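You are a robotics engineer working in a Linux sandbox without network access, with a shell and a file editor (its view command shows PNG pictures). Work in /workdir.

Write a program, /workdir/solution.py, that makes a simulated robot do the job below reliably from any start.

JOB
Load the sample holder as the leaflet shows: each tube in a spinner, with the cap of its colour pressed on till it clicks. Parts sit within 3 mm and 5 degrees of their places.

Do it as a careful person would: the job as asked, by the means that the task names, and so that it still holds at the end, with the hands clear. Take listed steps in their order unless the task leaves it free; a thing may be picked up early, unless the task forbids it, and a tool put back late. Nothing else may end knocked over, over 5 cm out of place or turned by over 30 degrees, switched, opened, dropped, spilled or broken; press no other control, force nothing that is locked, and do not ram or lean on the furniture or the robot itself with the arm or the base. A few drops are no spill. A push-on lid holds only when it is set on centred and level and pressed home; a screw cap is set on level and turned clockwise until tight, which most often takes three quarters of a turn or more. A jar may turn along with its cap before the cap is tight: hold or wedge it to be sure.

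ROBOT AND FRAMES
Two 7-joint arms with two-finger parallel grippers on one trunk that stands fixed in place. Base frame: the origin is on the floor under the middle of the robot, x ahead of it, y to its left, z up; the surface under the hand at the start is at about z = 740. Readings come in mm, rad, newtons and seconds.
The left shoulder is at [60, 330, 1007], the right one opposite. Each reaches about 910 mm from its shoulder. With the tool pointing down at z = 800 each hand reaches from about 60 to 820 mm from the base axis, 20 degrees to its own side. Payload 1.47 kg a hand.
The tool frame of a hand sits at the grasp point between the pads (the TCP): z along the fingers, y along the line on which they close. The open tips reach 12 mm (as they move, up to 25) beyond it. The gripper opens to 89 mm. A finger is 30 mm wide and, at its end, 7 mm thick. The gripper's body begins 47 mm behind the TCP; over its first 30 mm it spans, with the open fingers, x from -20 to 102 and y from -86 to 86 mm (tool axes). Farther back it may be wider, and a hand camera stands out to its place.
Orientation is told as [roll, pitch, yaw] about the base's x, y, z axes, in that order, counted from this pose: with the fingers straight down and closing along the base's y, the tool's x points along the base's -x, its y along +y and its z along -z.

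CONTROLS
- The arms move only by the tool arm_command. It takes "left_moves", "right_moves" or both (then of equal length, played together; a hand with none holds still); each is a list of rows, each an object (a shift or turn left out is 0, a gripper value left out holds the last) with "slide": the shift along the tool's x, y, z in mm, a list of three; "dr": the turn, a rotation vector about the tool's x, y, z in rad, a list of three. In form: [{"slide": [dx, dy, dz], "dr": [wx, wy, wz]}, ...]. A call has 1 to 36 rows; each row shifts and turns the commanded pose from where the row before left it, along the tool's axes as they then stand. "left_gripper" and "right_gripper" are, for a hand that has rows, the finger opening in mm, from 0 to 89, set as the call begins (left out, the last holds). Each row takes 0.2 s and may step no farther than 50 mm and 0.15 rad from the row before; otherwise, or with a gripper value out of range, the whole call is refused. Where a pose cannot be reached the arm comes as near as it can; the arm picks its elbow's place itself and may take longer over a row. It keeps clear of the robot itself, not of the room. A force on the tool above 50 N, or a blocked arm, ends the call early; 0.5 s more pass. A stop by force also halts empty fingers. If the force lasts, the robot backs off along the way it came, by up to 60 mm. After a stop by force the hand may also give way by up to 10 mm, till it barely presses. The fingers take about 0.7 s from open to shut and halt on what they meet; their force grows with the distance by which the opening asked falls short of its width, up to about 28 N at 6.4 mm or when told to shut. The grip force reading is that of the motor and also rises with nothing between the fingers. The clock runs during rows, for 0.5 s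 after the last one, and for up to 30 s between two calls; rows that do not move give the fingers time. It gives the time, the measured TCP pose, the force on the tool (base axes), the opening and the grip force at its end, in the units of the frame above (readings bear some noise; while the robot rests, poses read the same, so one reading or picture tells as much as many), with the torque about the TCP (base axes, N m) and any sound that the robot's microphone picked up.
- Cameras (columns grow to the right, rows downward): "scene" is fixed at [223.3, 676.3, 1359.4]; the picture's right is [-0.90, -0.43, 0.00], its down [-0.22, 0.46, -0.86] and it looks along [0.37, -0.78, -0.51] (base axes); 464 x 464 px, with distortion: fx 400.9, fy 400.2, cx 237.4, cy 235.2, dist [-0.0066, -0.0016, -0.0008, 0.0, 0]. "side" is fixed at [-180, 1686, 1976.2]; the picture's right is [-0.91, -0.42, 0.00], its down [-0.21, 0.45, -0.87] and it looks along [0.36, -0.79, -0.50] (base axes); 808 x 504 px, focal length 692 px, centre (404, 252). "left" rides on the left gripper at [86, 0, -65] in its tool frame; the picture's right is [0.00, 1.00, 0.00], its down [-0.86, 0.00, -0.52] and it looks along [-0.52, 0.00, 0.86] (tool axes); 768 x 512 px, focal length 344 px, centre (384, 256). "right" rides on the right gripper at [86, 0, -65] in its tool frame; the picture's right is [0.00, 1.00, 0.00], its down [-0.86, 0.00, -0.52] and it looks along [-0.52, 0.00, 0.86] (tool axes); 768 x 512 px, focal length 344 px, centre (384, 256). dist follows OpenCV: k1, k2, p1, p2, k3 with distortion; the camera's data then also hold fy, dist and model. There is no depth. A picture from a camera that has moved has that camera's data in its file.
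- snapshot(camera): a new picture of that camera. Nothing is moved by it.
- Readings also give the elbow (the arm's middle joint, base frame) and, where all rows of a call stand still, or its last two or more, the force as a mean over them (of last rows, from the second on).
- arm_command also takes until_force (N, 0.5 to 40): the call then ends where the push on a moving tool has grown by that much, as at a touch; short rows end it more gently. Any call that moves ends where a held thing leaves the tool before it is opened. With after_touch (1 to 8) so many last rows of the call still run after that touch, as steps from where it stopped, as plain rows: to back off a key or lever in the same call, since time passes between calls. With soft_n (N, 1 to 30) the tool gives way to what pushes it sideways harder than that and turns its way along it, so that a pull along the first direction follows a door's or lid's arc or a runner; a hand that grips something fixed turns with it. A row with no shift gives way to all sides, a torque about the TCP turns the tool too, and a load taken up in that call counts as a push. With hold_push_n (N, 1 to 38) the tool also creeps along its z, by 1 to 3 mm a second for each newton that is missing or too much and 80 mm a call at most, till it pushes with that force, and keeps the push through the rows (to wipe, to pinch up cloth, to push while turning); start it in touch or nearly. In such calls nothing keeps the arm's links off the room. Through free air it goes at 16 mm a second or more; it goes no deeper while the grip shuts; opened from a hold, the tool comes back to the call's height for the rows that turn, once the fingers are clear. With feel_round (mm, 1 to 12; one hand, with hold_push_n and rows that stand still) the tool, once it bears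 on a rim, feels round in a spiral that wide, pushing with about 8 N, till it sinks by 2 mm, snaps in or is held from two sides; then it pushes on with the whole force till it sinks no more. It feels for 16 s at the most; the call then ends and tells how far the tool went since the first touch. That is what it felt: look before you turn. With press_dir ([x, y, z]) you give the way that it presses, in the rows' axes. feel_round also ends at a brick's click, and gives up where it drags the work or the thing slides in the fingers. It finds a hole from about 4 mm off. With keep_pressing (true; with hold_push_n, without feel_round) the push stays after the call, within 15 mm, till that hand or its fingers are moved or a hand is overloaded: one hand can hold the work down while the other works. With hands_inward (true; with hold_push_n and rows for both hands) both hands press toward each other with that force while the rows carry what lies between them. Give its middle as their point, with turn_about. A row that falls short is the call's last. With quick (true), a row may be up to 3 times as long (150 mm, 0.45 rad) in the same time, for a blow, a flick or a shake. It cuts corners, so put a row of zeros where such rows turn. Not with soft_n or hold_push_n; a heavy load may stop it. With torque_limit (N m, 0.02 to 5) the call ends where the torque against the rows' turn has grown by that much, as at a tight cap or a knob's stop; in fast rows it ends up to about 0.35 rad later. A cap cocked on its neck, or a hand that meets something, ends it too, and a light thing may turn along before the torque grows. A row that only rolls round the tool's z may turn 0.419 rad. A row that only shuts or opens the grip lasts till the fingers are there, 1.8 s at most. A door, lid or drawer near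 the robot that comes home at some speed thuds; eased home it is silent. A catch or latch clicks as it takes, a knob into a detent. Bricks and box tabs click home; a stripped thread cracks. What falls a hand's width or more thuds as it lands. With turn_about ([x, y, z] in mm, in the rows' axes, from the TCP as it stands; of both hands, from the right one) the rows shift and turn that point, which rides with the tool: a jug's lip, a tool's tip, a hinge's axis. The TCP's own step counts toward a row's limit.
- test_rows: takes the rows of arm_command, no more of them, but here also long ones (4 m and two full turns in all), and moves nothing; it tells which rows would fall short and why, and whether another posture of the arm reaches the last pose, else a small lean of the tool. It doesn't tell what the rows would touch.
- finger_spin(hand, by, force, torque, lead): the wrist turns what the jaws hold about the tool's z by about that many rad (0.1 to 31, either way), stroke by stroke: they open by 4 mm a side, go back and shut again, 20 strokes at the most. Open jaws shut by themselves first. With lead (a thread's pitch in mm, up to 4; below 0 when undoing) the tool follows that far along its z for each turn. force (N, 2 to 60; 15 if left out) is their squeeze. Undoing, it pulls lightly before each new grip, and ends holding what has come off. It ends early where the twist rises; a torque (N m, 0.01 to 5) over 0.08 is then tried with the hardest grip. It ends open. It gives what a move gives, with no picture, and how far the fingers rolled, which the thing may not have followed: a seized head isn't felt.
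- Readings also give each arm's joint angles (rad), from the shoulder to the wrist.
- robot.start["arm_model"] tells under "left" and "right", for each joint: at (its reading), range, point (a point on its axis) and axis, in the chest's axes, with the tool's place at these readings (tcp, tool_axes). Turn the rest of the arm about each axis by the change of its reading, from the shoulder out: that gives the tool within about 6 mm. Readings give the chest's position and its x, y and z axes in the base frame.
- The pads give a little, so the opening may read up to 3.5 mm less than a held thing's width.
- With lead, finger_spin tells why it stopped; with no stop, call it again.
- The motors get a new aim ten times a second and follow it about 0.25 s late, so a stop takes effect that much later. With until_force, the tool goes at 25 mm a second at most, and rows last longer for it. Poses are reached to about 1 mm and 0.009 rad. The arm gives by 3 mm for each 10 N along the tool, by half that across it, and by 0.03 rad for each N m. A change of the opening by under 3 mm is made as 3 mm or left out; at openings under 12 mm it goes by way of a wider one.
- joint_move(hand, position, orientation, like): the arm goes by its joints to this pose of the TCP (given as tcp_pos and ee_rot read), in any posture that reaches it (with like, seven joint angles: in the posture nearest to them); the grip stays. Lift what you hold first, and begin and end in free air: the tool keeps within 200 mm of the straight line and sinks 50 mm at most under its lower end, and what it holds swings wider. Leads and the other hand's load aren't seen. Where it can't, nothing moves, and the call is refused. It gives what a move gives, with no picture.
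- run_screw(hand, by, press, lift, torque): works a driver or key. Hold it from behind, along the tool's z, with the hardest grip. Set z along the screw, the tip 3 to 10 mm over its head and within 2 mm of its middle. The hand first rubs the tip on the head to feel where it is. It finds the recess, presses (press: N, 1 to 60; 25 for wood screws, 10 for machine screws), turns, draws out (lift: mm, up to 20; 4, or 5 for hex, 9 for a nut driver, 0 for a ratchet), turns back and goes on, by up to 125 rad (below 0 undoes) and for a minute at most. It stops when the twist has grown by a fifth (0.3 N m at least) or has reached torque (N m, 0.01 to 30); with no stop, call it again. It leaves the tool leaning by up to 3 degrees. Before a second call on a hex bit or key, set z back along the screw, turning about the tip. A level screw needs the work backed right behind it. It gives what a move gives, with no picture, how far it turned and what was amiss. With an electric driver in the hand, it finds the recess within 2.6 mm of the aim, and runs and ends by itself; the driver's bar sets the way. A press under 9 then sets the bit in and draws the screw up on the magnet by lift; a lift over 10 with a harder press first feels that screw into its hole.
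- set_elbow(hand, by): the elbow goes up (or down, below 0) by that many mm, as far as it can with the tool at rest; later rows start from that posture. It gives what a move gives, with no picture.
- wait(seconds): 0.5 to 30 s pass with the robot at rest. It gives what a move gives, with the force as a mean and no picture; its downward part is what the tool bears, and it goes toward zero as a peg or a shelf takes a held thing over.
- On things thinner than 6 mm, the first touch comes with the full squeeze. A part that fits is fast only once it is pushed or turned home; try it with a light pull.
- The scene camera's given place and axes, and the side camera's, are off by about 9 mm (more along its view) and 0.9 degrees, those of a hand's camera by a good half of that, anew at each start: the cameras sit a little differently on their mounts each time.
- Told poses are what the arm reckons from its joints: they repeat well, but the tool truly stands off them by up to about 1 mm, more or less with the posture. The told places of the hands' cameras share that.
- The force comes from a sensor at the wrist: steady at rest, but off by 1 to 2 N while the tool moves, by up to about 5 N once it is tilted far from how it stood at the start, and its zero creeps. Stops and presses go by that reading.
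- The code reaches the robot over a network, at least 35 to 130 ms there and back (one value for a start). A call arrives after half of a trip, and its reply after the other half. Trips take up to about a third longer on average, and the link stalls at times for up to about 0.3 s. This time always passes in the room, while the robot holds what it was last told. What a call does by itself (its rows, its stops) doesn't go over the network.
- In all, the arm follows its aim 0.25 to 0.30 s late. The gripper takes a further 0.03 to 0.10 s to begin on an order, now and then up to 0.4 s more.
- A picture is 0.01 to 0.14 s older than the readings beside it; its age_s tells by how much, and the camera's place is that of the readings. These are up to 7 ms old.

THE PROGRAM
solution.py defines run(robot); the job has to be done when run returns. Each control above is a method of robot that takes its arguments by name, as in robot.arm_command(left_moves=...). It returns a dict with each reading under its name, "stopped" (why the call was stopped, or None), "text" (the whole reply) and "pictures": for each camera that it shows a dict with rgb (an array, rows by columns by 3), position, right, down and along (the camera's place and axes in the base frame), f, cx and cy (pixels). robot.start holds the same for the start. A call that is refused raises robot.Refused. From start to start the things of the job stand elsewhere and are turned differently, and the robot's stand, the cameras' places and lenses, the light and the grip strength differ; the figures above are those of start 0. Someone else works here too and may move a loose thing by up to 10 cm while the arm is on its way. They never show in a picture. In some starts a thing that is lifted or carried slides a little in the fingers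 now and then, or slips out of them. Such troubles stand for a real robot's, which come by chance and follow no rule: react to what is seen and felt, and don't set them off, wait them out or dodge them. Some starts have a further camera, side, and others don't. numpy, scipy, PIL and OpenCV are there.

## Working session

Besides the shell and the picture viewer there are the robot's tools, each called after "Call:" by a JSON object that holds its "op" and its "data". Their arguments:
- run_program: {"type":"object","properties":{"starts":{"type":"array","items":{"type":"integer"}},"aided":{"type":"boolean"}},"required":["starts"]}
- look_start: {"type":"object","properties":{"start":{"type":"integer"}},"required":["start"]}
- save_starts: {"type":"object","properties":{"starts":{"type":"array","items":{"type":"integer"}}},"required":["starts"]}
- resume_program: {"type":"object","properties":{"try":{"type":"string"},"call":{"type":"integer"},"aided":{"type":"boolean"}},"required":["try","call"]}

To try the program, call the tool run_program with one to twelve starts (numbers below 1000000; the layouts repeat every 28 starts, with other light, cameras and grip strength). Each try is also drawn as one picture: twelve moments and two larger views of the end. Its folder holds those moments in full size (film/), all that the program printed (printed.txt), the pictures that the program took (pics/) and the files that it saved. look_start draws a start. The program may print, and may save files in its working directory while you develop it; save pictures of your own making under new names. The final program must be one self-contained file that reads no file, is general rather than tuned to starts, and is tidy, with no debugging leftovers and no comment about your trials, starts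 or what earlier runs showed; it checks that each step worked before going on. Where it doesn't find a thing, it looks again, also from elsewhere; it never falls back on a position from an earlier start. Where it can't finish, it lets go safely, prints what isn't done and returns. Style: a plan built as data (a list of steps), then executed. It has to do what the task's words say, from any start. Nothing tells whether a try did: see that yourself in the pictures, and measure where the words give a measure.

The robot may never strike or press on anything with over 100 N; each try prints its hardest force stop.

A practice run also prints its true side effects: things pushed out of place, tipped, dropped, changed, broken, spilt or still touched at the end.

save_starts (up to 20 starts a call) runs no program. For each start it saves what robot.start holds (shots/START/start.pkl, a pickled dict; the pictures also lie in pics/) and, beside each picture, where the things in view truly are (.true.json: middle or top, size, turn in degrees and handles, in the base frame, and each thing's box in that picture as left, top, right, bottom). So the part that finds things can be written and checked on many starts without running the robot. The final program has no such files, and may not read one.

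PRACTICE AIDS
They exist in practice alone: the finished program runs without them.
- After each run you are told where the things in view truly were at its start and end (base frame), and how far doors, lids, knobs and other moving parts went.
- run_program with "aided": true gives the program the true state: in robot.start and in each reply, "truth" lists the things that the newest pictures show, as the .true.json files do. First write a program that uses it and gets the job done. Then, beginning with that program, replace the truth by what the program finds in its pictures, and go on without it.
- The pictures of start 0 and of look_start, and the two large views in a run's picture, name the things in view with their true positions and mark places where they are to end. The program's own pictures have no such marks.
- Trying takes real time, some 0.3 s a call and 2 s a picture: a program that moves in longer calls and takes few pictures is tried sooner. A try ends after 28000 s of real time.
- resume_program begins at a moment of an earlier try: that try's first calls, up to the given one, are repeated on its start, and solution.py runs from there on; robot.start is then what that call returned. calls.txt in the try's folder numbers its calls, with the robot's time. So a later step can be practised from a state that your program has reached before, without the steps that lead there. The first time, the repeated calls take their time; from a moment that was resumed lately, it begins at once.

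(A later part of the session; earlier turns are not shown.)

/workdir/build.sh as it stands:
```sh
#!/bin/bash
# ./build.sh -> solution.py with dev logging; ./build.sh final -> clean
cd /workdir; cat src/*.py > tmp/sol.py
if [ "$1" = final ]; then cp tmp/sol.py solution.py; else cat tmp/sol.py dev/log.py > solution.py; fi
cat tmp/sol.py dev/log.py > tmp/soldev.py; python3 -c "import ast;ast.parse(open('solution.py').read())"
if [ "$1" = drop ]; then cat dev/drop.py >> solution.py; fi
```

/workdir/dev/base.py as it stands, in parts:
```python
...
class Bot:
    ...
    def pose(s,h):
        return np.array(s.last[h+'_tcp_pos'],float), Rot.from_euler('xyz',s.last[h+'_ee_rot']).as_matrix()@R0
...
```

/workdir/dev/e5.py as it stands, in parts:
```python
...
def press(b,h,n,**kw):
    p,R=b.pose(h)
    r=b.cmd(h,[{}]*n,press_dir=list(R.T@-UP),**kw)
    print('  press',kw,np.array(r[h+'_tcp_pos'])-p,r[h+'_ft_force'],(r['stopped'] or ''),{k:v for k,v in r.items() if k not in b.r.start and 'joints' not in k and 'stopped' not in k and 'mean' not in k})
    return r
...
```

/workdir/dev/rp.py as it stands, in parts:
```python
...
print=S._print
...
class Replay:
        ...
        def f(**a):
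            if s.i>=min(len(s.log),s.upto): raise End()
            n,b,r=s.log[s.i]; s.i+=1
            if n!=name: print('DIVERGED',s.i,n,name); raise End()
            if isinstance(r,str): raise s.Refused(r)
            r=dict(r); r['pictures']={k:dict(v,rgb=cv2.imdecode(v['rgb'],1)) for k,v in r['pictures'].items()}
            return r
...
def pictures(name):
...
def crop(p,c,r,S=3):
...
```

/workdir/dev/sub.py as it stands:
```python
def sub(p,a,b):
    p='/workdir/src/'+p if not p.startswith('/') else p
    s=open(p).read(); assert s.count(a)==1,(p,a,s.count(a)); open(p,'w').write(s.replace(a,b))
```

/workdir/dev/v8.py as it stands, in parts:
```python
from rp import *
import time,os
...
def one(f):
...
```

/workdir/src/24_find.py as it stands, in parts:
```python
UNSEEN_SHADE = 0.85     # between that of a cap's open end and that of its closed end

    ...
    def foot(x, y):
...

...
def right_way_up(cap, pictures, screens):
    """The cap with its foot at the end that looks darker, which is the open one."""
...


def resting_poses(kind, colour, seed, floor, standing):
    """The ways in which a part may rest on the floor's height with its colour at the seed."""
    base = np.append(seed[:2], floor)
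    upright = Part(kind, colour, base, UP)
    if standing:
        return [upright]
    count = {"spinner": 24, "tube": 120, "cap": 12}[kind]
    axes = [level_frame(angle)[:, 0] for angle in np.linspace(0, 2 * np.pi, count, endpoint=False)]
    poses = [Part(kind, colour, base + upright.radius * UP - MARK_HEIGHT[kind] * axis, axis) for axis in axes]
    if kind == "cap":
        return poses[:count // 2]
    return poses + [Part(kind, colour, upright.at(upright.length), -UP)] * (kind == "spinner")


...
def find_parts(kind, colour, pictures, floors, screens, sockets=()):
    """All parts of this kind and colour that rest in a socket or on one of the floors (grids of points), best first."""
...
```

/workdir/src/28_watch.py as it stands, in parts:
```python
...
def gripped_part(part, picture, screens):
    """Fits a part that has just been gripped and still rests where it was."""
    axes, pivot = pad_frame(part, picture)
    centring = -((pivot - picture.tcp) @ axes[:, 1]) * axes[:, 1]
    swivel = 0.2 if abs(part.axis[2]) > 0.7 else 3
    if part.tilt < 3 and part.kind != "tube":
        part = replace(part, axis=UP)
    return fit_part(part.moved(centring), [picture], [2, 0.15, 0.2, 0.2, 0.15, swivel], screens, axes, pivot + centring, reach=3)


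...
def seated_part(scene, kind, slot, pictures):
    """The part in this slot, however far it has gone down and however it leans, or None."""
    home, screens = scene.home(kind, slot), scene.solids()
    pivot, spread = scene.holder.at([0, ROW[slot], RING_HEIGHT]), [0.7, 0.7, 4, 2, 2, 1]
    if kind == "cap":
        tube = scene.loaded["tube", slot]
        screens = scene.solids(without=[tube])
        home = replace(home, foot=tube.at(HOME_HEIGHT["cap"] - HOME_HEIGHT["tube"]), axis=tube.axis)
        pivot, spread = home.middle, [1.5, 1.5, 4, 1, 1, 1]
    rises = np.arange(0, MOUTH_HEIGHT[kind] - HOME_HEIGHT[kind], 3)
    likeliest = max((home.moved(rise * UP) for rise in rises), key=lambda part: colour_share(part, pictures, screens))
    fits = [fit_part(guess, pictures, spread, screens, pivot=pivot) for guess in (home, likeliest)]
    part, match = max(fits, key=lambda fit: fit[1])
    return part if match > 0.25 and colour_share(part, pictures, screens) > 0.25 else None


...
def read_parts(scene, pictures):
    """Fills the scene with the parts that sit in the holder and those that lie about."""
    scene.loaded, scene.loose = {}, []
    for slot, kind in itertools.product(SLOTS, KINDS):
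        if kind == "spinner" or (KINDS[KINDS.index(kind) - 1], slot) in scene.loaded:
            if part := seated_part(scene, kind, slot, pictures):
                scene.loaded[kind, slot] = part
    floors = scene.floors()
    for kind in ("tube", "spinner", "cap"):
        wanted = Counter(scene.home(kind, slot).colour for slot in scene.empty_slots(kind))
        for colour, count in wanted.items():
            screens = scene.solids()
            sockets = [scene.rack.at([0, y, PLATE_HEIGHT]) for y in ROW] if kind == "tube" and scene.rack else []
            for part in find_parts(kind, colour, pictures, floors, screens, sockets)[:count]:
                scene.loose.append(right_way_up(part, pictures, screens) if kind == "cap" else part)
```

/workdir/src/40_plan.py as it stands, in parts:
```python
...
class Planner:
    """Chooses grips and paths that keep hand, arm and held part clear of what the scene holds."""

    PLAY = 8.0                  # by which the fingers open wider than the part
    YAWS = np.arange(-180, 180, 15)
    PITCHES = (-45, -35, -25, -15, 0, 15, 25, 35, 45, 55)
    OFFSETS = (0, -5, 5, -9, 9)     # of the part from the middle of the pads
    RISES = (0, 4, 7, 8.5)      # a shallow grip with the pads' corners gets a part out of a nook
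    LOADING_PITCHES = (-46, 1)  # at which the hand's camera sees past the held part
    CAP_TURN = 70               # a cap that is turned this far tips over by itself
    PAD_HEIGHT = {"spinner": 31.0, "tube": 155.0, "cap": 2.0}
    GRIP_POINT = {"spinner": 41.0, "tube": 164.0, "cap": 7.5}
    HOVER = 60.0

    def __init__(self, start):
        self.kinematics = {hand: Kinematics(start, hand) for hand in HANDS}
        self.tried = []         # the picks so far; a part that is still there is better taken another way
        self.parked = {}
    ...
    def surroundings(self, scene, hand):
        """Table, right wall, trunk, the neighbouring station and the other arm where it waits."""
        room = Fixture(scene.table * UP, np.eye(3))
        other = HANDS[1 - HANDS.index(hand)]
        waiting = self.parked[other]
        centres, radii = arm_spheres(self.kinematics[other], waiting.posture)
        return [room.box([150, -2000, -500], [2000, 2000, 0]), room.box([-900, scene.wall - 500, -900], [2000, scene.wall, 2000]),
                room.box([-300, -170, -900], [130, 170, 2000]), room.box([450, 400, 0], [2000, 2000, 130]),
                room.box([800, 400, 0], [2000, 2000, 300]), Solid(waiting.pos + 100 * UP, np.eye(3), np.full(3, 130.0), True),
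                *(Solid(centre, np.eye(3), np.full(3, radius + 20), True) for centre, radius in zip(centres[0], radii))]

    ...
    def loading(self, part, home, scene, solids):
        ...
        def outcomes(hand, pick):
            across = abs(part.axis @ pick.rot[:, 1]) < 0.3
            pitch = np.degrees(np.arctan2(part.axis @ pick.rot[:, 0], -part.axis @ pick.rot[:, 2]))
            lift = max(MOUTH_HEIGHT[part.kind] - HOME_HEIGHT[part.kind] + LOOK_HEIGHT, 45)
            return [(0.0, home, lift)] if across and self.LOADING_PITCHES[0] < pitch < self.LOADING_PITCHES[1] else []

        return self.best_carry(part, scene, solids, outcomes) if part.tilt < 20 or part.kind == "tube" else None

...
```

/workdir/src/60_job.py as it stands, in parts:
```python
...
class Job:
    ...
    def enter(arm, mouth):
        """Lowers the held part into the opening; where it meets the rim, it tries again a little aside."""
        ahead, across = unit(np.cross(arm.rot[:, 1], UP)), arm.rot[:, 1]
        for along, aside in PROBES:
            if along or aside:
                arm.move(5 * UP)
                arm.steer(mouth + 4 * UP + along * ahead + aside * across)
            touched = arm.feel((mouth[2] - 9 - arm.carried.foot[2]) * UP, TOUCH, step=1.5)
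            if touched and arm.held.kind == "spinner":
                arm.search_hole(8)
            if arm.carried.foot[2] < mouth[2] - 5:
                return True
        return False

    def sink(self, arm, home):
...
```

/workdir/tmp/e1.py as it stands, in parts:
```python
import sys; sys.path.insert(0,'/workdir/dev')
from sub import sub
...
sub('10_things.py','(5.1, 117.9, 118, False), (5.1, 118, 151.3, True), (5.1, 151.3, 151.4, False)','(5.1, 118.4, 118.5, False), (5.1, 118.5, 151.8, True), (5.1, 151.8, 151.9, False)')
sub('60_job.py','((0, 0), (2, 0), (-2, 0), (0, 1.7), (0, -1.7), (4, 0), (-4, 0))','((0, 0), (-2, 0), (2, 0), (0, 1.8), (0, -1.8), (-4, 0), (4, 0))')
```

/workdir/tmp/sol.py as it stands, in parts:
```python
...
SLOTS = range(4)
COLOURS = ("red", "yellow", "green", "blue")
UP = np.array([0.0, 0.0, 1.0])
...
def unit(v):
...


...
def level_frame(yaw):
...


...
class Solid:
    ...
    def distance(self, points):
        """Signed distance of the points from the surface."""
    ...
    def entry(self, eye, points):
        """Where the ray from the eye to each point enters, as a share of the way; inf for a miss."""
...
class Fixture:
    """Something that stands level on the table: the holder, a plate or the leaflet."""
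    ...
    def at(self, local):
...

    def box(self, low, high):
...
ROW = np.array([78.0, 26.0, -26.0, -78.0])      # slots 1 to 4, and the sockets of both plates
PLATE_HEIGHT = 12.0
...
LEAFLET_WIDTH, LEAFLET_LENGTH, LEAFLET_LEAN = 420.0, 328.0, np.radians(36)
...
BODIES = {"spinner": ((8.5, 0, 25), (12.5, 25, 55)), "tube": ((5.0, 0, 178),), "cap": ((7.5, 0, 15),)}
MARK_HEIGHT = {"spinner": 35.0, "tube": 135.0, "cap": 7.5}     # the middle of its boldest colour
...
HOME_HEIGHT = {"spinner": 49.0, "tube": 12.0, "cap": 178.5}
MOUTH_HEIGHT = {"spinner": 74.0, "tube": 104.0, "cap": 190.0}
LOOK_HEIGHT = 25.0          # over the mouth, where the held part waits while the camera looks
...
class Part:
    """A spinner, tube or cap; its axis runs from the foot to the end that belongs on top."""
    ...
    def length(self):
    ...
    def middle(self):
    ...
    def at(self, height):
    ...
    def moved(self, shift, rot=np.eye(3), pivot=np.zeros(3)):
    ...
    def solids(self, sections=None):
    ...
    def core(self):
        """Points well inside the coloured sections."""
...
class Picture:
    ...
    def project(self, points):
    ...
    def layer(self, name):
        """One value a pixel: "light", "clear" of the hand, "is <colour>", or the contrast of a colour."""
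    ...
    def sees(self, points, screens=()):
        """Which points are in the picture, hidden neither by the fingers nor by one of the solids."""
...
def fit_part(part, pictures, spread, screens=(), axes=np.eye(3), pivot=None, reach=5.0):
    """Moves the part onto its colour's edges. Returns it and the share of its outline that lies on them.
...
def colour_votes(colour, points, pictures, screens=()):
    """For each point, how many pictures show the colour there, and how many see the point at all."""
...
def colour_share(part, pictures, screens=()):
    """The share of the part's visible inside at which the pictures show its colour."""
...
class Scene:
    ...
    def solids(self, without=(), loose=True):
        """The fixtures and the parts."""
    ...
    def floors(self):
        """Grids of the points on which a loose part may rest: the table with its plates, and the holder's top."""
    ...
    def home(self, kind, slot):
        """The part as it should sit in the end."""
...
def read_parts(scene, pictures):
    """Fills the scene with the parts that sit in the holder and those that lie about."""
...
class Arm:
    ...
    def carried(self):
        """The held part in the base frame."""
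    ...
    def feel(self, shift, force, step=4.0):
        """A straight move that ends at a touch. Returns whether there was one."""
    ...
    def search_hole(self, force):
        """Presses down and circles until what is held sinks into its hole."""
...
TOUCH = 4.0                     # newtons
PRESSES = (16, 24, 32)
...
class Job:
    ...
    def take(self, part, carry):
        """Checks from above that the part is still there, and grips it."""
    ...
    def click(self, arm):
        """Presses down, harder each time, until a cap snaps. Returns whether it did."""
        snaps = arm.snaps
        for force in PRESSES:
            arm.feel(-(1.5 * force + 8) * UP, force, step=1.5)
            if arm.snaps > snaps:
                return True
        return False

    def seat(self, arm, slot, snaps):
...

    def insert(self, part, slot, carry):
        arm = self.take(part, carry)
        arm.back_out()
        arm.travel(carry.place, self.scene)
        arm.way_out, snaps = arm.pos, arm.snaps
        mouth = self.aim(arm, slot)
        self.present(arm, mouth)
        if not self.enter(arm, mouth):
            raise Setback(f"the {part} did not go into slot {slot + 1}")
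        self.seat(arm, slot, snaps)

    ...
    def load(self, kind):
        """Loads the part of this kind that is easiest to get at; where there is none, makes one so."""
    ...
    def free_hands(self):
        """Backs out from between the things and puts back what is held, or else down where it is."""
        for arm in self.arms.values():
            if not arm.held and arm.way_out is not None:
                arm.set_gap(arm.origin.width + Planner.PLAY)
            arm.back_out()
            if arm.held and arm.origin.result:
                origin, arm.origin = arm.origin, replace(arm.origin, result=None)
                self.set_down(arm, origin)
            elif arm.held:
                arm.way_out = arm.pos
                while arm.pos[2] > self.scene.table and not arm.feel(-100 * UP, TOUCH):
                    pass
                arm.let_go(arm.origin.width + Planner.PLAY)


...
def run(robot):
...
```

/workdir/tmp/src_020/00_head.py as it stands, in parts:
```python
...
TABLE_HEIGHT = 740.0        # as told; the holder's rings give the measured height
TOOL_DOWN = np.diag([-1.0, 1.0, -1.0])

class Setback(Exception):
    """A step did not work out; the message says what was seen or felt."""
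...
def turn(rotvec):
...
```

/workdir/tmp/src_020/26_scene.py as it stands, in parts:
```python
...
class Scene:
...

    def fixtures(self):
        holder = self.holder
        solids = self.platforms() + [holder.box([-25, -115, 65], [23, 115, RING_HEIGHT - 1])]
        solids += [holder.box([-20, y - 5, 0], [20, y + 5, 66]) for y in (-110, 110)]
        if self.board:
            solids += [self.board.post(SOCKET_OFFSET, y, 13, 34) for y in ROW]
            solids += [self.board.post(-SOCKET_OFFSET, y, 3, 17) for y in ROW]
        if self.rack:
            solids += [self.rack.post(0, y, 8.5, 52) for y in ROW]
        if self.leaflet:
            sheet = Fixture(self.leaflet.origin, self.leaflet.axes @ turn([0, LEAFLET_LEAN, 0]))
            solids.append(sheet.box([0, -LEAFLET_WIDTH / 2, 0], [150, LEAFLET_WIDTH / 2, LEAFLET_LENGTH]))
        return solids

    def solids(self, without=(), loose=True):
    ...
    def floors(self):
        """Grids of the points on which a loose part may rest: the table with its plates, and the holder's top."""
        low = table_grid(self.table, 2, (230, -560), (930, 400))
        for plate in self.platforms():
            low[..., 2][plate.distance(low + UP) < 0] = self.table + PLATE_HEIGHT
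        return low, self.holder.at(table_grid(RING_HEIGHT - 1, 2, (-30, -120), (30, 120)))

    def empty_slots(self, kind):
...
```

```bash
cd /workdir && cat > /tmp/e.py <<'E'
import sys; sys.path.insert(0,'/workdir/dev')
from sub import sub
s=open('/workdir/src/24_find.py').read()
a=s.index('def resting_poses'); 
s=s[:a]+'''def resting_poses(kind, colour, seed, standing):
    """The ways in which a spinner or cap may rest with its colour over the seed."""
    upright = Part(kind, colour, seed, UP)
    if standing:
        return [upright]
    axes = level_frame(np.radians(np.arange(0, 360, 15) if kind == "spinner" else np.arange(0, 180, 30))[:, None])[..., 0]
    poses = [Part(kind, colour, seed + upright.radius * UP - MARK_HEIGHT[kind] * axis, axis) for axis in axes]
    return poses + [Part(kind, colour, upright.at(upright.length), -UP)] * (kind == "spinner")


def likeliest(poses, pictures, screens, count):
    """Those of the poses at which most pictures show their colour."""
    if not poses:
        return []
    votes, views = colour_votes(poses[0].colour, np.array([pose.core() for pose in poses]), pictures, screens)
    shares = (votes / np.maximum(views, 1)).mean(1) if len(poses) > 1 else votes.sum(1) / (views.sum(1) + 1)
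    return [poses[index] for index in np.argsort(-shares)[:count] if shares[index] > 0.45]


def settle(part, pictures, screens, reach=5.0):
    """Fits a part that rests on something, so that its height and lean are nearly known."""
    lying = abs(part.axis[2]) < 0.7
    lean = 0.6 if part.kind == "tube" and not lying else 1.0
    return fit_part(part, pictures, [6, 6, 0.25, lean, lean, 20 if lying else 1], screens, reach=reach)


def distinct(fits, pictures, screens, least=0.17):
    """The fitted parts that the pictures bear out and that do not overlap a better one, best first."""
    scored = [(match * colour_share(part, pictures, screens), part) for part, match in fits]
    parts = []
    for score, part in sorted(scored, key=lambda entry: -entry[0]):
        if score > least and all(solid.distance(part.core()).min() > 0 for other in parts for solid in other.solids()):
            parts.append(part)
    return parts


def find_resting(kind, colour, pictures, floors, screens):
    """All spinners, or caps of this colour, that rest on one of the floors (grids of points)."""
    guesses = []
    for floor, standing in itertools.product(floors, (True, False)):
        grid = floor + (MARK_HEIGHT[kind] if standing else BODIES[kind][-1][0]) * UP
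        likely = colour_votes(colour, grid, pictures)[0] > 1.5
        votes, views = colour_votes(colour, grid[likely], pictures, screens)
        hull = np.zeros(likely.shape)
        hull[likely] = (votes > 1.5) & (votes > 0.6 * views)
        hull = cv2.GaussianBlur(hull, (0, 0), 3.5 if kind == "spinner" else 2.5)
        peaks = (hull == cv2.dilate(hull, np.ones((7, 7)))) & (hull > 0.3)
        for seed in floor[peaks][np.argsort(-hull[peaks])[:10]]:
            guesses += likeliest(resting_poses(kind, colour, seed, standing), pictures, screens, 6 if kind == "cap" else 3)
    return distinct([settle(guess, pictures, screens) for guess in guesses], pictures, screens)


def streaks(picture, colour):
    """For the largest patches of the colour: the eye, the sight line to the middle and the normal across the length."""
    _, labels, stats, _ = cv2.connectedComponentsWithStats(picture.layer("is " + colour).astype(np.uint8))
    areas = stats[1:, cv2.CC_STAT_AREA]
    for label in 1 + np.argsort(-areas)[:min(8, (areas > 25).sum())]:
        pixels = np.argwhere(labels == label)[:, ::-1] - picture.centre
        sights = unit(np.column_stack([pixels, np.full(len(pixels), picture.focal)])) @ picture.axes.T
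        yield picture.eye, unit(sights.mean(0)), np.linalg.eigh(sights.T @ sights)[1][:, 0]


def find_tube(colour, pictures, sockets, screens):
    """The tube in one of the sockets or else, from two views of its band or liquid, in any other pose."""
    fits = [settle(Part("tube", colour, socket, UP), pictures, screens) for socket in sockets]
    if racked := distinct(fits, pictures, screens, 0.3):
        return racked
    poses = []
    patches = [patch for picture in pictures for patch in streaks(picture, colour)]
    for (eye, sight, normal), (other_eye, other_sight, other_normal) in itertools.combinations(patches, 2):
        sights, axis = np.column_stack([sight, -other_sight]), np.cross(normal, other_normal)
        depths = np.linalg.lstsq(sights, other_eye - eye, rcond=None)[0]
        point, miss = eye + depths[0] * sight, np.linalg.norm(eye + sights @ depths - other_eye)
        if depths.min() > 80 and miss < 6 and np.linalg.norm(axis) > 0.3:
            if all(solid.distance(point) > (12 if solid.half.min() > 50 else 0) for solid in screens):
                poses += [Part("tube", colour, point - mark * way, way)
                          for way in unit([axis, -axis]) for mark in (LIQUID_MIDDLE, MARK_HEIGHT["tube"])]
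    fits = [fit_part(guess, pictures, [6, 6, 6, 4, 4, 4], screens) for guess in likeliest(poses, pictures, screens, 8)]
    return distinct(fits, pictures, screens)


'''
s=s.replace("UNSEEN_SHADE = 0.85 ","LIQUID_MIDDLE = 43.5    # over a tube's foot\nUNSEEN_SHADE = 0.85 ",1)
open('/workdir/src/24_find.py','w').write(s)
sub('28_watch.py','''            sockets = [scene.rack.at([0, y, PLATE_HEIGHT]) for y in ROW] if kind == "tube" and scene.rack else []
            for part in find_parts(kind, colour, pictures, floors, screens, sockets)[:count]:
                scene.loose.append(right_way_up(part, pictures, screens) if kind == "cap" else part)
''','''            if kind == "tube":
                found = find_tube(colour, pictures, sockets, screens)
            else:
                found = find_resting(kind, colour, pictures, floors, screens)
            scene.loose += [right_way_up(part, pictures, screens) if kind == "cap" else part for part in found[:count]]
''')
sub('28_watch.py','''    floors = scene.floors()
''','''    floors = scene.floors()
    sockets = scene.rack.at([(0, y, PLATE_HEIGHT) for y in ROW]) if scene.rack else []
''')
sub('28_watch.py','''    likeliest = max((home.moved(rise * UP) for rise in rises), key=lambda part: colour_share(part, pictures, screens))
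    fits = [fit_part(guess, pictures, spread, screens, pivot=pivot) for guess in (home, likeliest)]
''','''    raised = max((home.moved(rise * UP) for rise in rises), key=lambda part: colour_share(part, pictures, screens))
    fits = [fit_part(guess, pictures, spread, screens, pivot=pivot) for guess in (home, raised)]
''')
E
python3 /tmp/e.py && ./build.sh && cd dev && OMP_NUM_THREADS=1 OPENBLAS_NUM_THREADS=1 timeout 570 python3 v8.py
```

```text
mean s 17.764705882352942
021_start56_419 r [-1. -1.  3.] dt1
021_start64_447 b MISSING(878,153)
021_start64_485 b MISSING(878,153)
021_start65_277 y MISSING(567,110)
021_start65_329 y MISSING(567,110)
021_start65_408 b [-2.  1.  3.] dt1
```

```bash
cd /workdir/dev && cat > v9.py <<'E'
from rp import *
sc,P,T=pickle.load(open('/workdir/tmp/tubes/021_start65_277.pkl','rb'))
for p in P: p.rgb=cv2.imdecode(p.rgb,1)
print(T['yellow sample tube'],sc.rack.origin)
c=np.array(T['yellow sample tube']['centre'])
cv2.imwrite('/workdir/tmp/a.png',np.hstack([cv2.resize(crop(p,c,130,2),(400,400)) for p in (P[8],P[9],P[11],P[1])])[...,::-1])
read_parts(sc,P); print([(str(p),p.middle.round(),round(p.tilt)) for p in sc.loose])
import cProfile,pstats
cProfile.run('read_parts(sc,P)','/tmp/prof'); pstats.Stats('/tmp/prof').sort_stats('cumtime').print_stats(14)
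E
python3 v9.py 2>&1 | cut -c1-160; grep -E "SURVEY|TAKE|PRINT" ../runs/021_start65/log.txt | sed -n '5,22p' | cut -c1-180
```

```text
{'name': 'yellow sample tube', 'centre': [567.0, 110.0, 829.0], 'size': [10.0, 10.0, 178.0], 'yaw': -84.0, 'tilt': 0, 'foot_top_z': [740.0, 918.0]} [678.75 157.
[('red tube', array([704., 158., 841.]), 0), ('blue tube', array([756., 161., 841.]), 0), ('green tube', array([572.,  67., 752.]), 95), ('red cap', array([548.
Fri Dec 25 19:47:37 2026    /tmp/prof

         14386969 function calls (14386809 primitive calls) in 21.590 seconds

   Ordered by: cumulative time
   List reduced from 276 to 14 due to restriction <14>

   ncalls  tottime  percall  cumtime  percall filename:lineno(function)
        1    0.000    0.000   21.594   21.594 {built-in method builtins.exec}
        1    0.000    0.000   21.594   21.594 <string>:1(<module>)
        1    0.001    0.001   21.594   21.594 /workdir/tmp/soldev.py:822(read_parts)
     9184    0.438    0.000   13.502    0.001 /workdir/tmp/soldev.py:325(sees)
   257272    6.012    0.000   12.880    0.000 /workdir/tmp/soldev.py:87(entry)
       76    0.099    0.001   11.291    0.149 /workdir/tmp/soldev.py:366(fit_part)
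       52    0.000    0.000   10.981    0.211 /workdir/tmp/soldev.py:1784(g)
        4    0.049    0.012   10.035    2.509 /workdir/tmp/soldev.py:683(find_tube)
      266    0.050    0.000    9.077    0.034 /workdir/tmp/soldev.py:397(colour_votes)
        4    0.013    0.003    6.503    1.626 /workdir/tmp/soldev.py:657(find_resting)
       44    0.000    0.000    6.060    0.138 /workdir/tmp/soldev.py:640(settle)
  1337063    5.375    0.000    5.375    0.000 {method 'reduce' of 'numpy.ufunc' objects}
        8    0.000    0.000    4.920    0.615 /workdir/tmp/soldev.py:790(seated_part)
     4904    0.471    0.000    3.927    0.001 /workdir/tmp/soldev.py:192(outline)


 108 TAKE spinner [ 751. -386.  768.] t0 r 0.3 w25 y15 p-15 -> y45 p-15
 133 TAKE yellow cap [ 594. -144.  748.] t91 l 15.2 w15 y-155 p35 -> y-155 p35
 153 TAKE yellow cap [445.  75. 748.] t90 l 2.0 w15 y115 p-15 -> y10 p55
 170 TAKE yellow tube [601. 153. 841.] t0 r 0.5 w10 y60 p-25 -> y45 p-25
 183 PRINT DROP yellow tube [569. 112. 868.]
 185 PRINT load tube 1 of 4: the yellow tube slipped out of the fingers
 225 SURVEY loaded s0:1.0 s1:1.2 s2:1.3 s3:1.3 loose ['rt705,159', 'bt756,161', 'gt653,156', 'rc548,-64', 'yc404,-16', 'bc721,-63', 'gc547,-381']
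 225 TAKE green tube [653. 156. 841.] t0 r 1.1 w10 y15 p-35 -> y-30 p-35
 236 PRINT DROP green tube [649. 152. 847.]
 238 PRINT load tube 1 of 4: the green tube slipped out of the fingers
 277 SURVEY loaded s0:1.4 s1:1.5 s2:1.4 s3:1.4 loose ['rt704,158', 'bt756,161', 'gt572,67t92', 'rc548,-65', 'yc403,-16', 'bc721,-63', 'gc547,-382']
 277 TAKE red tube [704. 158. 841.] t0 l 0.2 w10 y15 p-15 -> y-0 p-15
 288 PRINT DROP red tube [700. 157. 833.]
 290 PRINT load tube 1 of 4: the red tube slipped out of the fingers
 329 SURVEY loaded s0:1.4 s1:1.3 s2:1.5 s3:1.5 loose ['rt796,130t84', 'yt567,110', 'bt756,161', 'gt572,67t91', 'rc548,-65', 'yc403,-16', 'bc721,-63', 'gc547,-382']
 329 TAKE yellow tube [567. 110. 829.] t0 r 0.2 w10 y15 p-15 -> y0 p-15
 355 TAKE blue tube [756. 161. 841.] t0 l 0.5 w10 y15 p-25 -> y-15 p-25
 367 PRINT DROP blue tube [781. 155. 925.]
```

View /workdir/tmp/a.png

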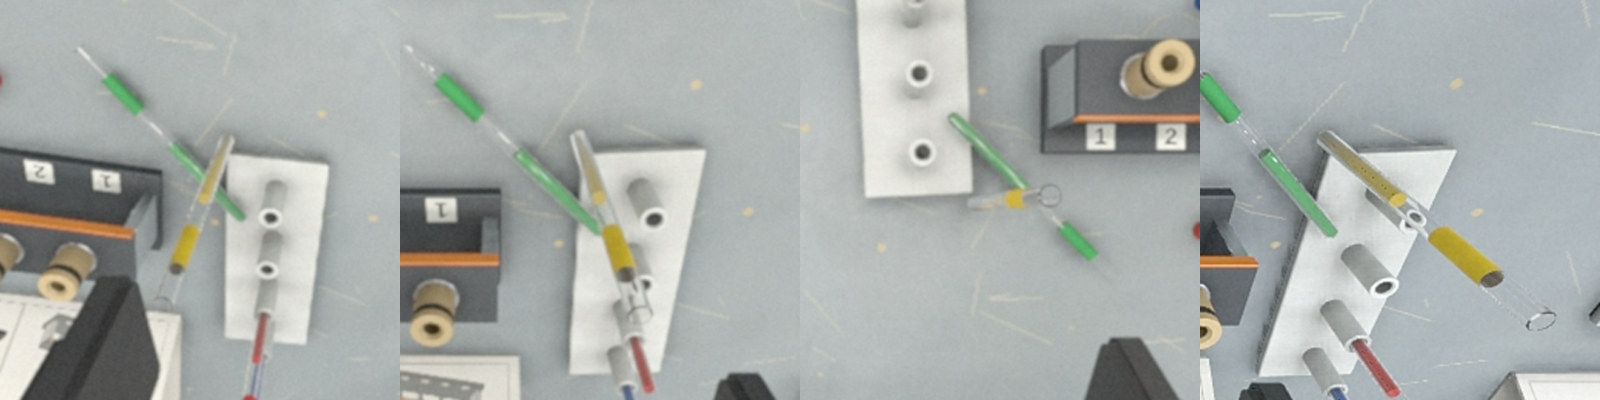

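```bash
cd /workdir && python3 - <<'E'
import sys; sys.path.insert(0,'/workdir/dev')
from sub import sub
sub('24_find.py','''    fits = [fit_part(guess, pictures, [6, 6, 6, 4, 4, 4], screens) for guess in likeliest(poses, pictures, screens, 8)]
''','''    fits += [fit_part(guess, pictures, [6, 6, 6, 4, 4, 4], screens) for guess in likeliest(poses, pictures, screens, 8)]
''')
E
./build.sh; cd dev; cat > v9.py <<'E'
from rp import *
from multiprocessing import Pool
def one(f):
    sc,P,T=pickle.load(open(f,'rb'))
    for p in P: p.rgb=cv2.imdecode(p.rgb,1)
    o=[]; scr=sc.solids()
    def dist(fits,pictures,screens,least=0.17):
        if fits:
            s=sorted([(m*colour_share(p,pictures,screens),m,round(p.tilt)) for p,m in fits])[::-1]; o.append(f'{s[0][0]:.2f}/{s[0][1]:.2f}/t{s[0][2]}'+(f'({s[1][0]:.2f})' if least>.2 else '*'))
        return D(fits,pictures,screens,least)
    S.distinct=dist
    for col in COLOURS:
        o.append(col[0]+':'); S.find_tube(col,P,sc.rack.at([(0,y,12) for y in ROW]),scr)
    return f[19:-4]+' '+' '.join(o)
D=S.distinct
with Pool(2) as p:
    for r in p.map(one,[f'/workdir/tmp/tubes/{n}.pkl' for n in '021_start65_277 021_start65_329 020_start62_214 020_start77_495 021_start56_232 021_start58_184 021_start59_273 021_start61_186 021_start61_321 021_start61_424 021_start64_447'.split()]): print(r)
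E
python3 v9.py
```

```text
021_start65_277 r: 0.54/0.67/t0(0.00) y: 0.00/0.06/t0(0.00) 0.11/0.15/t175* g: 0.00/0.06/t0(0.00) 0.56/0.64/t95* b: 0.44/0.65/t0(0.00)
021_start65_329 r: 0.01/0.10/t1(0.01) 0.38/0.45/t97* y: 0.00/0.08/t1(0.00) 0.12/0.21/t70* g: 0.00/0.04/t1(0.00) 0.59/0.65/t95* b: 0.48/0.65/t0(0.00)
020_start62_214 r: 0.51/0.69/t0(0.00) y: 0.00/0.03/t0(0.00) 0.09/0.16/t140* g: 0.00/0.19/t2(0.00) 0.66/0.70/t95* b: 0.50/0.70/t0(0.00)
020_start77_495 r: 0.60/0.75/t0(0.00) y: 0.00/0.08/t2(0.00) 0.11/0.16/t174* g: 0.00/0.07/t0(0.00) 0.65/0.69/t94* b: 0.52/0.73/t0(0.00)
021_start56_232 r: 0.60/0.72/t0(0.01) y: 0.00/0.06/t0(0.00) 0.62/0.68/t90* g: 0.64/0.80/t0(0.00) b: 0.57/0.72/t0(0.00)
021_start58_184 r: 0.60/0.73/t0(0.00) y: 0.00/0.04/t1(0.00) 0.58/0.68/t95* g: 0.48/0.76/t0(0.00) b: 0.45/0.69/t0(0.00)
021_start59_273 r: 0.48/0.64/t0(0.00) y: 0.00/0.61/t0(0.00) 0.48/0.56/t91* g: 0.42/0.65/t0(0.00) b: 0.50/0.68/t0(0.00)
021_start61_186 r: 0.59/0.69/t0(0.01) y: 0.00/0.68/t0(0.00) 0.64/0.69/t90* g: 0.65/0.80/t0(0.01) b: 0.51/0.71/t0(0.00)
021_start61_321 r: 0.09/0.23/t1(0.09) 0.69/0.69/t19* y: 0.00/0.23/t1(0.00) 0.63/0.68/t90* g: 0.00/0.12/t0(0.00) 0.00/0.12/t0* b: 0.25/0.51/t1(0.00) 0.25/0.51/t1*
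021_start61_424 r: 0.00/0.05/t1(0.00) 0.53/0.59/t90* y: 0.00/0.07/t2(0.00) 0.62/0.67/t91* g: 0.00/0.05/t1(0.00) 0.36/0.59/t0* b: 0.00/0.04/t0(0.00) 0.35/0.56/t0*
021_start64_447 r: 0.00/0.03/t1(0.00) 0.06/0.12/t174* y: 0.00/0.04/t0(0.00) 0.08/0.13/t178* g: 0.00/0.02/t0(0.00) 0.06/0.14/t8* b: 0.00/0.03/t1(0.00) 0.07/0.14/t4*
```

```bash
cd /workdir/dev; cat > v10.py <<'E'
from rp import *
for f in ('021_start65_277','021_start65_329'):
    sc,P,T=pickle.load(open(f'/workdir/tmp/tubes/{f}.pkl','rb'))
    for p in P: p.rgb=cv2.imdecode(p.rgb,1)
    scr=sc.solids(); L=S.likeliest
    def lk(poses,pictures,screens,count):
        votes, views = colour_votes(poses[0].colour, np.array([pose.core() for pose in poses]), pictures, screens)
        sh=(votes/np.maximum(views,1)).mean(1); o=np.argsort(-sh); err=np.array([np.linalg.norm(p.foot-[567,110,740]) for p in poses])
        print(len(poses),[(round(sh[i],2),round(err[i]),round(poses[i].tilt),round(views[i].mean(),1)) for i in o[:12]])
        print([(k,round(sh[i],2),round(err[i])) for k,i in enumerate(o) if err[i]<25][:8])
        return []
    S.likeliest=lk; S.find_tube('yellow',P,[],scr); S.likeliest=L
    t=Part('tube','yellow',np.array([567,110,740.]),UP); q,m=fit_part(t,P,[6,6,6,4,4,4],scr); print(q.foot,q.tilt,m,colour_share(q,P,scr))
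E
python3 v10.py | sed 's/np.float64//g'
```

```text
880 [((0.61), 315, 163, (5.5)), ((0.58), 314, 162, (5.6)), ((0.58), 362, 5, (6.0)), ((0.57), 408, 15, (5.6)), ((0.57), 407, 15, (5.6)), ((0.57), 370, 2, (6.0)), ((0.55), 420, 21, (5.4)), ((0.54), 344, 177, (5.3)), ((0.53), 345, 15, (6.2)), ((0.53), 350, 177, (5.3)), ((0.52), 371, 18, (8.2)), ((0.52), 351, 176, (4.9))]
[(29, (0.49), 3), (31, (0.49), 5), (35, (0.49), 1), (41, (0.48), 2), (42, (0.48), 2), (43, (0.48), 2), (47, (0.47), 4), (50, (0.47), 4)]
[568.02 109.49 740.75] 0.46872676301862076 0.5758541961279451 0.41111308422491505
744 [((0.69), 277, 150, (6.3)), ((0.68), 285, 154, (6.0)), ((0.66), 462, 48, (6.3)), ((0.63), 328, 134, (4.8)), ((0.63), 633, 63, (3.3)), ((0.61), 327, 132, (6.4)), ((0.6), 340, 178, (5.5)), ((0.6), 387, 30, (7.2)), ((0.6), 455, 39, (8.0)), ((0.6), 480, 46, (5.8)), ((0.6), 330, 30, (6.3)), ((0.59), 377, 26, (7.2))]
[(25, (0.55), 2), (26, (0.53), 5), (27, (0.53), 5), (28, (0.53), 5), (31, (0.53), 1), (34, (0.52), 4), (35, (0.52), 2), (36, (0.52), 3)]
[568.13 109.8  740.98] 0.46023667680565084 0.6033457196771909 0.45029669651850024
```

```bash
cd /workdir/dev; cat > v10.py <<'E'
from rp import *
for f,col in (('021_start65_277','yellow'),('021_start65_329','yellow'),('021_start65_329','red'),('021_start59_325','green'),('021_start56_490','yellow'),('021_start56_490','red'),('021_start61_424','blue')):
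    sc,P,T=pickle.load(open(f'/workdir/tmp/tubes/{f}.pkl','rb'))
    for p in P: p.rgb=cv2.imdecode(p.rgb,1)
    sc.loaded={('spinner',s):sc.home('spinner',s) for s in SLOTS}
    scr=sc.solids(); L=S.likeliest; c=np.array(T[col+' sample tube']['centre'])
    def lk(poses,pictures,screens,count):
        votes, views = colour_votes(poses[0].colour, np.array([pose.core() for pose in poses]), pictures, screens)
        err=np.array([np.linalg.norm(p.middle-c) for p in poses])
        print(f,col,len(poses))
        for nm,sh in (('mean',(votes/np.maximum(views,1)).mean(1)),('sum',votes.sum(1)/(views.sum(1)+60)),('ev',(votes-.25*views).mean(1)),('sq',(votes**2/np.maximum(views,1)).mean(1))):
            o=np.argsort(-sh); k=[k for k,i in enumerate(o) if err[i]<7][0]
            print('  ',nm,'rank',k,round(sh[o[k]],2),'best',round(sh[o[0]],2),poses[o[0]].middle.round())
        return []
    S.likeliest=lk; S.find_tube(col,P,[],scr); S.likeliest=L
E
python3 v10.py | sed 's/np.float64//g'
```

```text
021_start65_277 yellow 880
   mean rank 29 0.49 best 0.61 [600. 407. 808.]
   sum rank 64 0.38 best 0.58 [601. 409. 808.]
   ev rank 18 2.01 best 2.69 [601. 409. 808.]
   sq rank 2 3.51 best 3.64 [601. 409. 808.]
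021_start65_329 yellow 744
   mean rank 25 0.55 best 0.69 [541. 394. 799.]
   sum rank 59 0.42 best 0.59 [542. 394. 803.]
   ev rank 6 2.4 best 2.89 [542. 394. 803.]
   sq rank 0 3.99 best 3.99 [567. 110. 827.]
021_start65_329 red 1064
   mean rank 0 0.83 best 0.83 [808. 124. 758.]
   sum rank 0 0.74 best 0.74 [808. 124. 758.]
   ev rank 0 6.16 best 6.16 [808. 124. 758.]
   sq rank 0 7.65 best 7.65 [808. 124. 758.]
021_start59_325 green 540
   mean rank 0 0.66 best 0.66 [713. 290. 760.]
   sum rank 0 0.56 best 0.56 [713. 290. 760.]
   ev rank 0 3.36 best 3.36 [713. 290. 760.]
   sq rank 124 4.03 best 5.5 [423.  54. 795.]
021_start56_490 yellow 952
   mean rank 0 0.9 best 0.9 [751.  99. 746.]
   sum rank 0 0.8 best 0.8 [751.  99. 746.]
   ev rank 0 7.62 best 7.62 [751.  99. 746.]
   sq rank 0 9.65 best 9.65 [751.  99. 746.]
021_start56_490 red 928
   mean rank 0 0.99 best 0.99 [723. 430. 747.]
   sum rank 0 0.83 best 0.83 [723. 430. 747.]
   ev rank 0 5.84 best 5.84 [723. 429. 748.]
   sq rank 0 7.75 best 7.75 [723. 429. 748.]
021_start61_424 blue 576
   mean rank 0 0.67 best 0.67 [869. 287. 839.]
   sum rank 8 0.46 best 0.55 [872. 289. 931.]
   ev rank 129 1.68 best 3.18 [568. -33. 793.]
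   sq rank 234 2.66 best 5.91 [566. -27. 701.]
```

```bash
cd /workdir && cat > /tmp/e.py <<'E'
import sys; sys.path.insert(0,'/workdir/dev')
from sub import sub
sub('00_head.py','TOOL_DOWN =','NEXT_STATION = 400.0        # the y beyond which the table belongs to another job\nTOOL_DOWN =')
sub('24_find.py','''        if depths.min() > 80 and miss < 6 and np.linalg.norm(axis) > 0.3:
            if all(solid.distance(point) > (12 if solid.half.min() > 50 else 0) for solid in screens):
                poses += [Part("tube", colour, point - mark * way, way)
                          for way in unit([axis, -axis]) for mark in (LIQUID_MIDDLE, MARK_HEIGHT["tube"])]
    fits += [fit_part(guess, pictures, [6, 6, 6, 4, 4, 4], screens) for guess in likeliest(poses, pictures, screens, 8)]
''','''        if (depths.min() > 80 and miss < 6 and np.linalg.norm(axis) > 0.3 and point[1] < NEXT_STATION - 30
                and scene.sheet().distance(point) > 12):
            poses += [Part("tube", colour, point - mark * way, way)
                      for way in unit([axis, -axis]) for mark in (LIQUID_MIDDLE, MARK_HEIGHT["tube"])]
    fits += [fit_part(guess, pictures, [6, 6, 6, 4, 4, 4], screens) for guess in likeliest(poses, pictures, screens, 16)]
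''')
sub('24_find.py','''def find_tube(colour, pictures, sockets, screens):
    """The tube in one of the sockets or else, from two views of its band or liquid, in any other pose."""
''','''def find_tube(colour, pictures, scene):
    """The tube in one of the rack's sockets or else, from two views of its band or liquid, in any other pose."""
    screens = scene.solids()
    sockets = scene.rack.at([(0, y, PLATE_HEIGHT) for y in ROW]) if scene.rack else []
''')
sub('24_find.py','''def find_resting(kind, colour, pictures, floors, screens):
    """All spinners, or caps of this colour, that rest on one of the floors (grids of points)."""
    guesses = []
    for floor, standing in itertools.product(floors, (True, False)):
''','''def find_resting(kind, colour, pictures, scene):
    """All spinners, or caps of this colour, that stand or lie on something level."""
    screens, guesses = scene.solids(), []
    for floor, standing in itertools.product(scene.floors(), (True, False)):
''')
sub('24_find.py','''    return distinct([settle(guess, pictures, screens) for guess in guesses], pictures, screens)
''','''    parts = distinct([settle(guess, pictures, screens) for guess in guesses], pictures, screens)
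    return [right_way_up(part, pictures, screens) for part in parts] if kind == "cap" else parts
''')
s=open('/workdir/src/28_watch.py').read()
a=s.index('    floors = scene.floors()')
open('/workdir/src/28_watch.py','w').write(s[:a]+'''    for kind in ("tube", "spinner", "cap"):       # the taller ones first, since they hide the others
        for colour, count in Counter(scene.home(kind, slot).colour for slot in scene.empty_slots(kind)).items():
            found = find_tube(colour, pictures, scene) if kind == "tube" else find_resting(kind, colour, pictures, scene)
            scene.loose += found[:count]


''')
sub('26_scene.py','''        if self.leaflet:
            sheet = Fixture(self.leaflet.origin, self.leaflet.axes @ turn([0, LEAFLET_LEAN, 0]))
            solids.append(sheet.box([0, -LEAFLET_WIDTH / 2, 0], [150, LEAFLET_WIDTH / 2, LEAFLET_LENGTH]))
        return solids
''','''        return solids + [self.sheet()] if self.leaflet else solids
''')
sub('26_scene.py','''    def fixtures(self):
''','''    def sheet(self):
        """The leaning leaflet and the space behind it."""
        leaning = Fixture(self.leaflet.origin, self.leaflet.axes @ turn([0, LEAFLET_LEAN, 0]))
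        return leaning.box([0, -LEAFLET_WIDTH / 2, 0], [150, LEAFLET_WIDTH / 2, LEAFLET_LENGTH])

    def fixtures(self):
''')
sub('26_scene.py','(930, 400))','(930, NEXT_STATION))')
sub('40_plan.py','room.box([450, 400, 0]','room.box([450, NEXT_STATION, 0]')
sub('40_plan.py','room.box([800, 400, 0]','room.box([800, NEXT_STATION, 0]')
# a grip sets the part square to the pads
sub('28_watch.py','''    if part.tilt < 3 and part.kind != "tube":
        part = replace(part, axis=UP)
    return fit_part(part.moved(centring), [picture], [2, 0.15, 0.2, 0.2, 0.15, swivel], screens, axes, pivot + centring, reach=3)
''','''    skew = part.axis @ axes[:, 1]
    if part.tilt < 3 and part.kind != "tube":
        part = replace(part, axis=UP)
    elif abs(skew) < 0.5:
        part = part.moved(0, turn(skew * unit(np.cross(axes[:, 1], part.axis))), pivot)
    spread = [2, 0.15, 0.2, 0.2, 0.15, swivel]
    return fit_part(part.moved(centring), [picture], spread, screens, axes, pivot + centring, reach=3)
''')
sub('40_plan.py','''            across = abs(part.axis @ pick.rot[:, 1]) < 0.3
            pitch = np.degrees(np.arctan2(part.axis @ pick.rot[:, 0], -part.axis @ pick.rot[:, 2]))
            lift = max(MOUTH_HEIGHT[part.kind] - HOME_HEIGHT[part.kind] + LOOK_HEIGHT, 45)
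            return [(0.0, home, lift)] if across and self.LOADING_PITCHES[0] < pitch < self.LOADING_PITCHES[1] else []

''','''            across = abs(part.axis @ pick.rot[:, 1]) < 0.15
            pitch = np.degrees(np.arctan2(part.axis @ pick.rot[:, 0], -part.axis @ pick.rot[:, 2]))
            blind = part.kind == "tube" and pitch < self.FOOT_IN_VIEW
            if not across or not self.LOADING_PITCHES[0] < pitch < self.LOADING_PITCHES[1] or (blind and part.tilt > 20):
                return []
            return [(3.0 * blind, home, max(MOUTH_HEIGHT[part.kind] - HOME_HEIGHT[part.kind] + LOOK_HEIGHT, 45))]

''')
sub('40_plan.py','''    CAP_TURN =''','''    FOOT_IN_VIEW = -39          # below this pitch the camera does not see how a held tube has swung
    CAP_TURN =''')
sub('60_job.py','''            arm.search_hole(8)

    def click''','''            arm.search_hole(8)
        if home.kind == "tube" and arm.carried.foot[2] > home.foot[2] + 30:
            raise Setback(f"the {home} does not go down into its spinner")

    def click''')
E
python3 /tmp/e.py && ./build.sh && cd dev && python3 - <<'E'
from rp import *
p=Part('tube','red',np.zeros(3),unit([0.1,0.2,1])); y=np.array([0,1.,0]); skew=p.axis@y
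print(p.moved(0,turn(skew*unit(np.cross(y,p.axis))),np.zeros(3)).axis)
E
OMP_NUM_THREADS=1 OPENBLAS_NUM_THREADS=1 timeout 570 python3 v8.py
```

```text
[0.1 0.  1. ]
mean s 19.235294117647058
021_start56_367 r MISSING(722,431)
021_start56_419 r MISSING(722,431)
021_start56_490 r MISSING(722,431)
021_start56_536 r MISSING(722,431)
021_start64_447 b MISSING(878,153)
021_start64_485 b MISSING(878,153)
021_start65_408 b [-2.  1.  3.] dt1
```

```bash
cd /workdir/dev && export OMP_NUM_THREADS=1 OPENBLAS_NUM_THREADS=1; python3 dry.py 1,2,3 $(seq 0 27) > /workdir/tmp/dry1.txt 2>&1; grep -c "done: the" /workdir/tmp/dry1.txt; grep -A9 "not done" /workdir/tmp/dry1.txt | cut -c1-140
```

```text
Still running in the background as job /tmp/bash_jobs.1000/d34559b4a9ac (pid 31440).
```

```bash
cd /workdir/dev && cat > v11.py <<'E'
from rp import *
P,sc=pictures('019_start54'); first=list(P.values())[:16]; L=sc.leaflet
across, up = np.meshgrid(np.arange(210,-210,-.35), np.arange(328,0,-.35))
sheet = L.at(np.stack([up*np.sin(LEAFLET_LEAN),across,up*np.cos(LEAFLET_LEAN)],-1))
best=max(first,key=lambda p:p.sees(sheet[::20,::20]).mean()/np.linalg.norm(p.eye-sheet[400,600])**.5)
uv=best.project(sheet).astype(np.float32)
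cv2.imwrite('/workdir/tmp/a.png',cv2.remap(best.rgb,uv[...,0],uv[...,1],cv2.INTER_CUBIC)[...,::-1])
E
python3 v11.py
```

```text
(no output)
```

View /workdir/tmp/a.png

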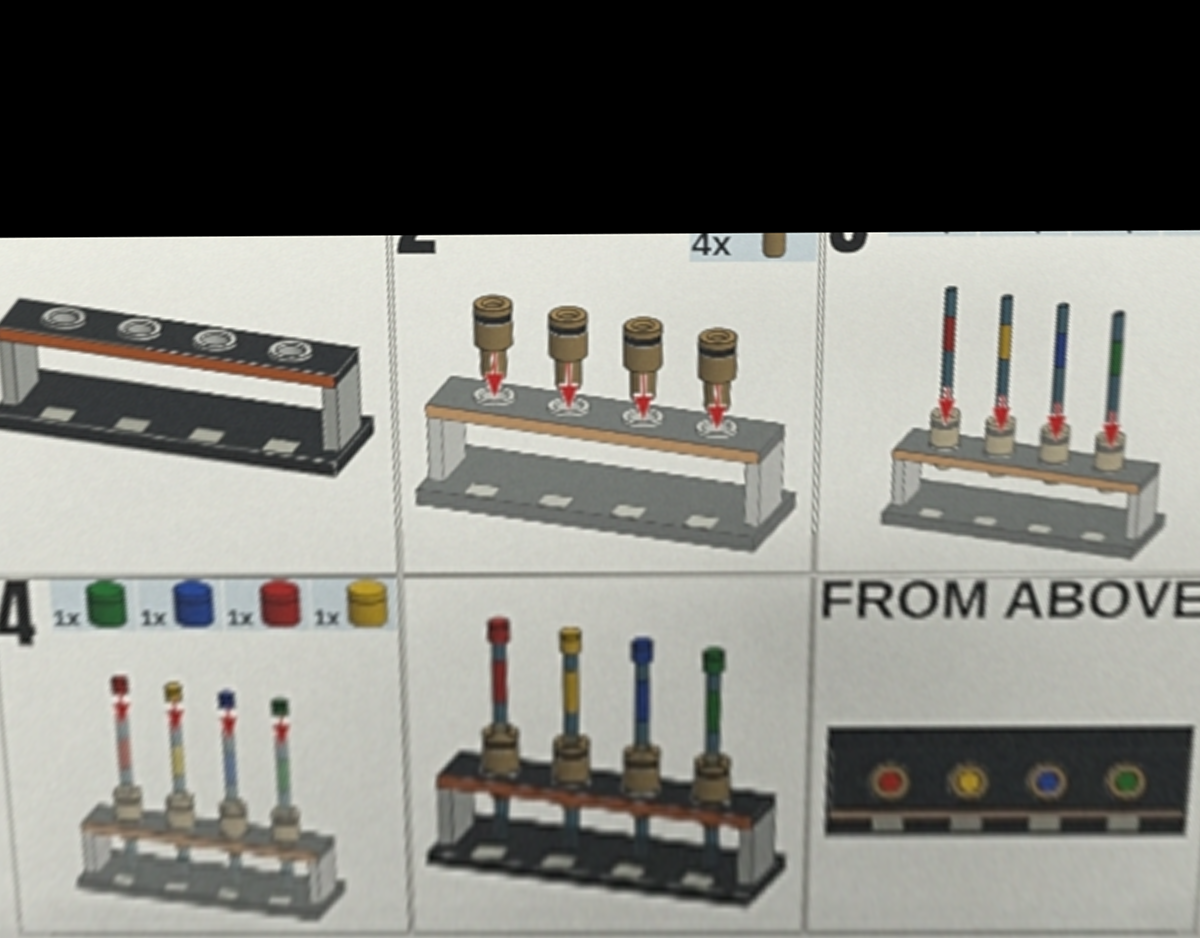

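```bash
cd /workdir && cat > /tmp/e.py <<'E'
import sys; sys.path.insert(0,'/workdir/dev')
from sub import sub
sub('60_job.py','''        """Presses down, harder each time, until a cap snaps. Returns whether it did."""
        snaps = arm.snaps
        for force in PRESSES:
            arm.feel(-(1.5 * force + 8) * UP, force, step=1.5)
            if arm.snaps > snaps:
                return True
        return False
''','''        """Presses down, harder each time. Returns whether the cap snapped, or else bore the hardest press."""
        snaps, borne = arm.snaps, False
        for force in PRESSES:
            borne = arm.feel(-(1.5 * force + 8) * UP, force, step=1.5)
            if arm.snaps > snaps:
                return True
        return borne
''')
sub('60_job.py','''    def insert(self, part, slot, carry):
        arm = self.take(part, carry)
''','''    def insert(self, part, slot, carry):
        """Brings a loose part to its slot and seats it."""
        self.pressed.discard(slot)
        arm = self.take(part, carry)
''')
sub('60_job.py','''                while arm.pos[2] > self.scene.table and not arm.feel(-100 * UP, TOUCH):
                    pass
''','''                for _ in range(4):
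                    if arm.feel(-100 * UP, TOUCH):
                        break
''')
E
python3 /tmp/e.py; ./build.sh; awk 'length>120{print FILENAME":"FNR": "length}' src/*.py; python3 -m pyflakes tmp/sol.py 2>&1 | head; python3 -m pycodestyle --max-line-length=120 tmp/sol.py 2>&1 | head -3; cat /workdir/tmp/dry1.txt | grep -c ==
```

```text
src/24_find.py:117: 122
src/24_find.py:160: 123
src/24_find.py:192: 121
src/28_watch.py:77: 121
src/40_plan.py:11: 121
src/40_plan.py:112: 130
src/40_plan.py:114: 135
src/40_plan.py:156: 124
src/40_plan.py:165: 123
src/40_plan.py:168: 134
src/40_plan.py:195: 121
src/40_plan.py:209: 127
src/40_plan.py:256: 121
src/40_plan.py:265: 122
src/60_job.py:89: 124
src/60_job.py:183: 127
src/60_job.py:274: 126
src/60_job.py:344: 124
python3.13: No module named pyflakes
python3.13: No module named pycodestyle
42
```

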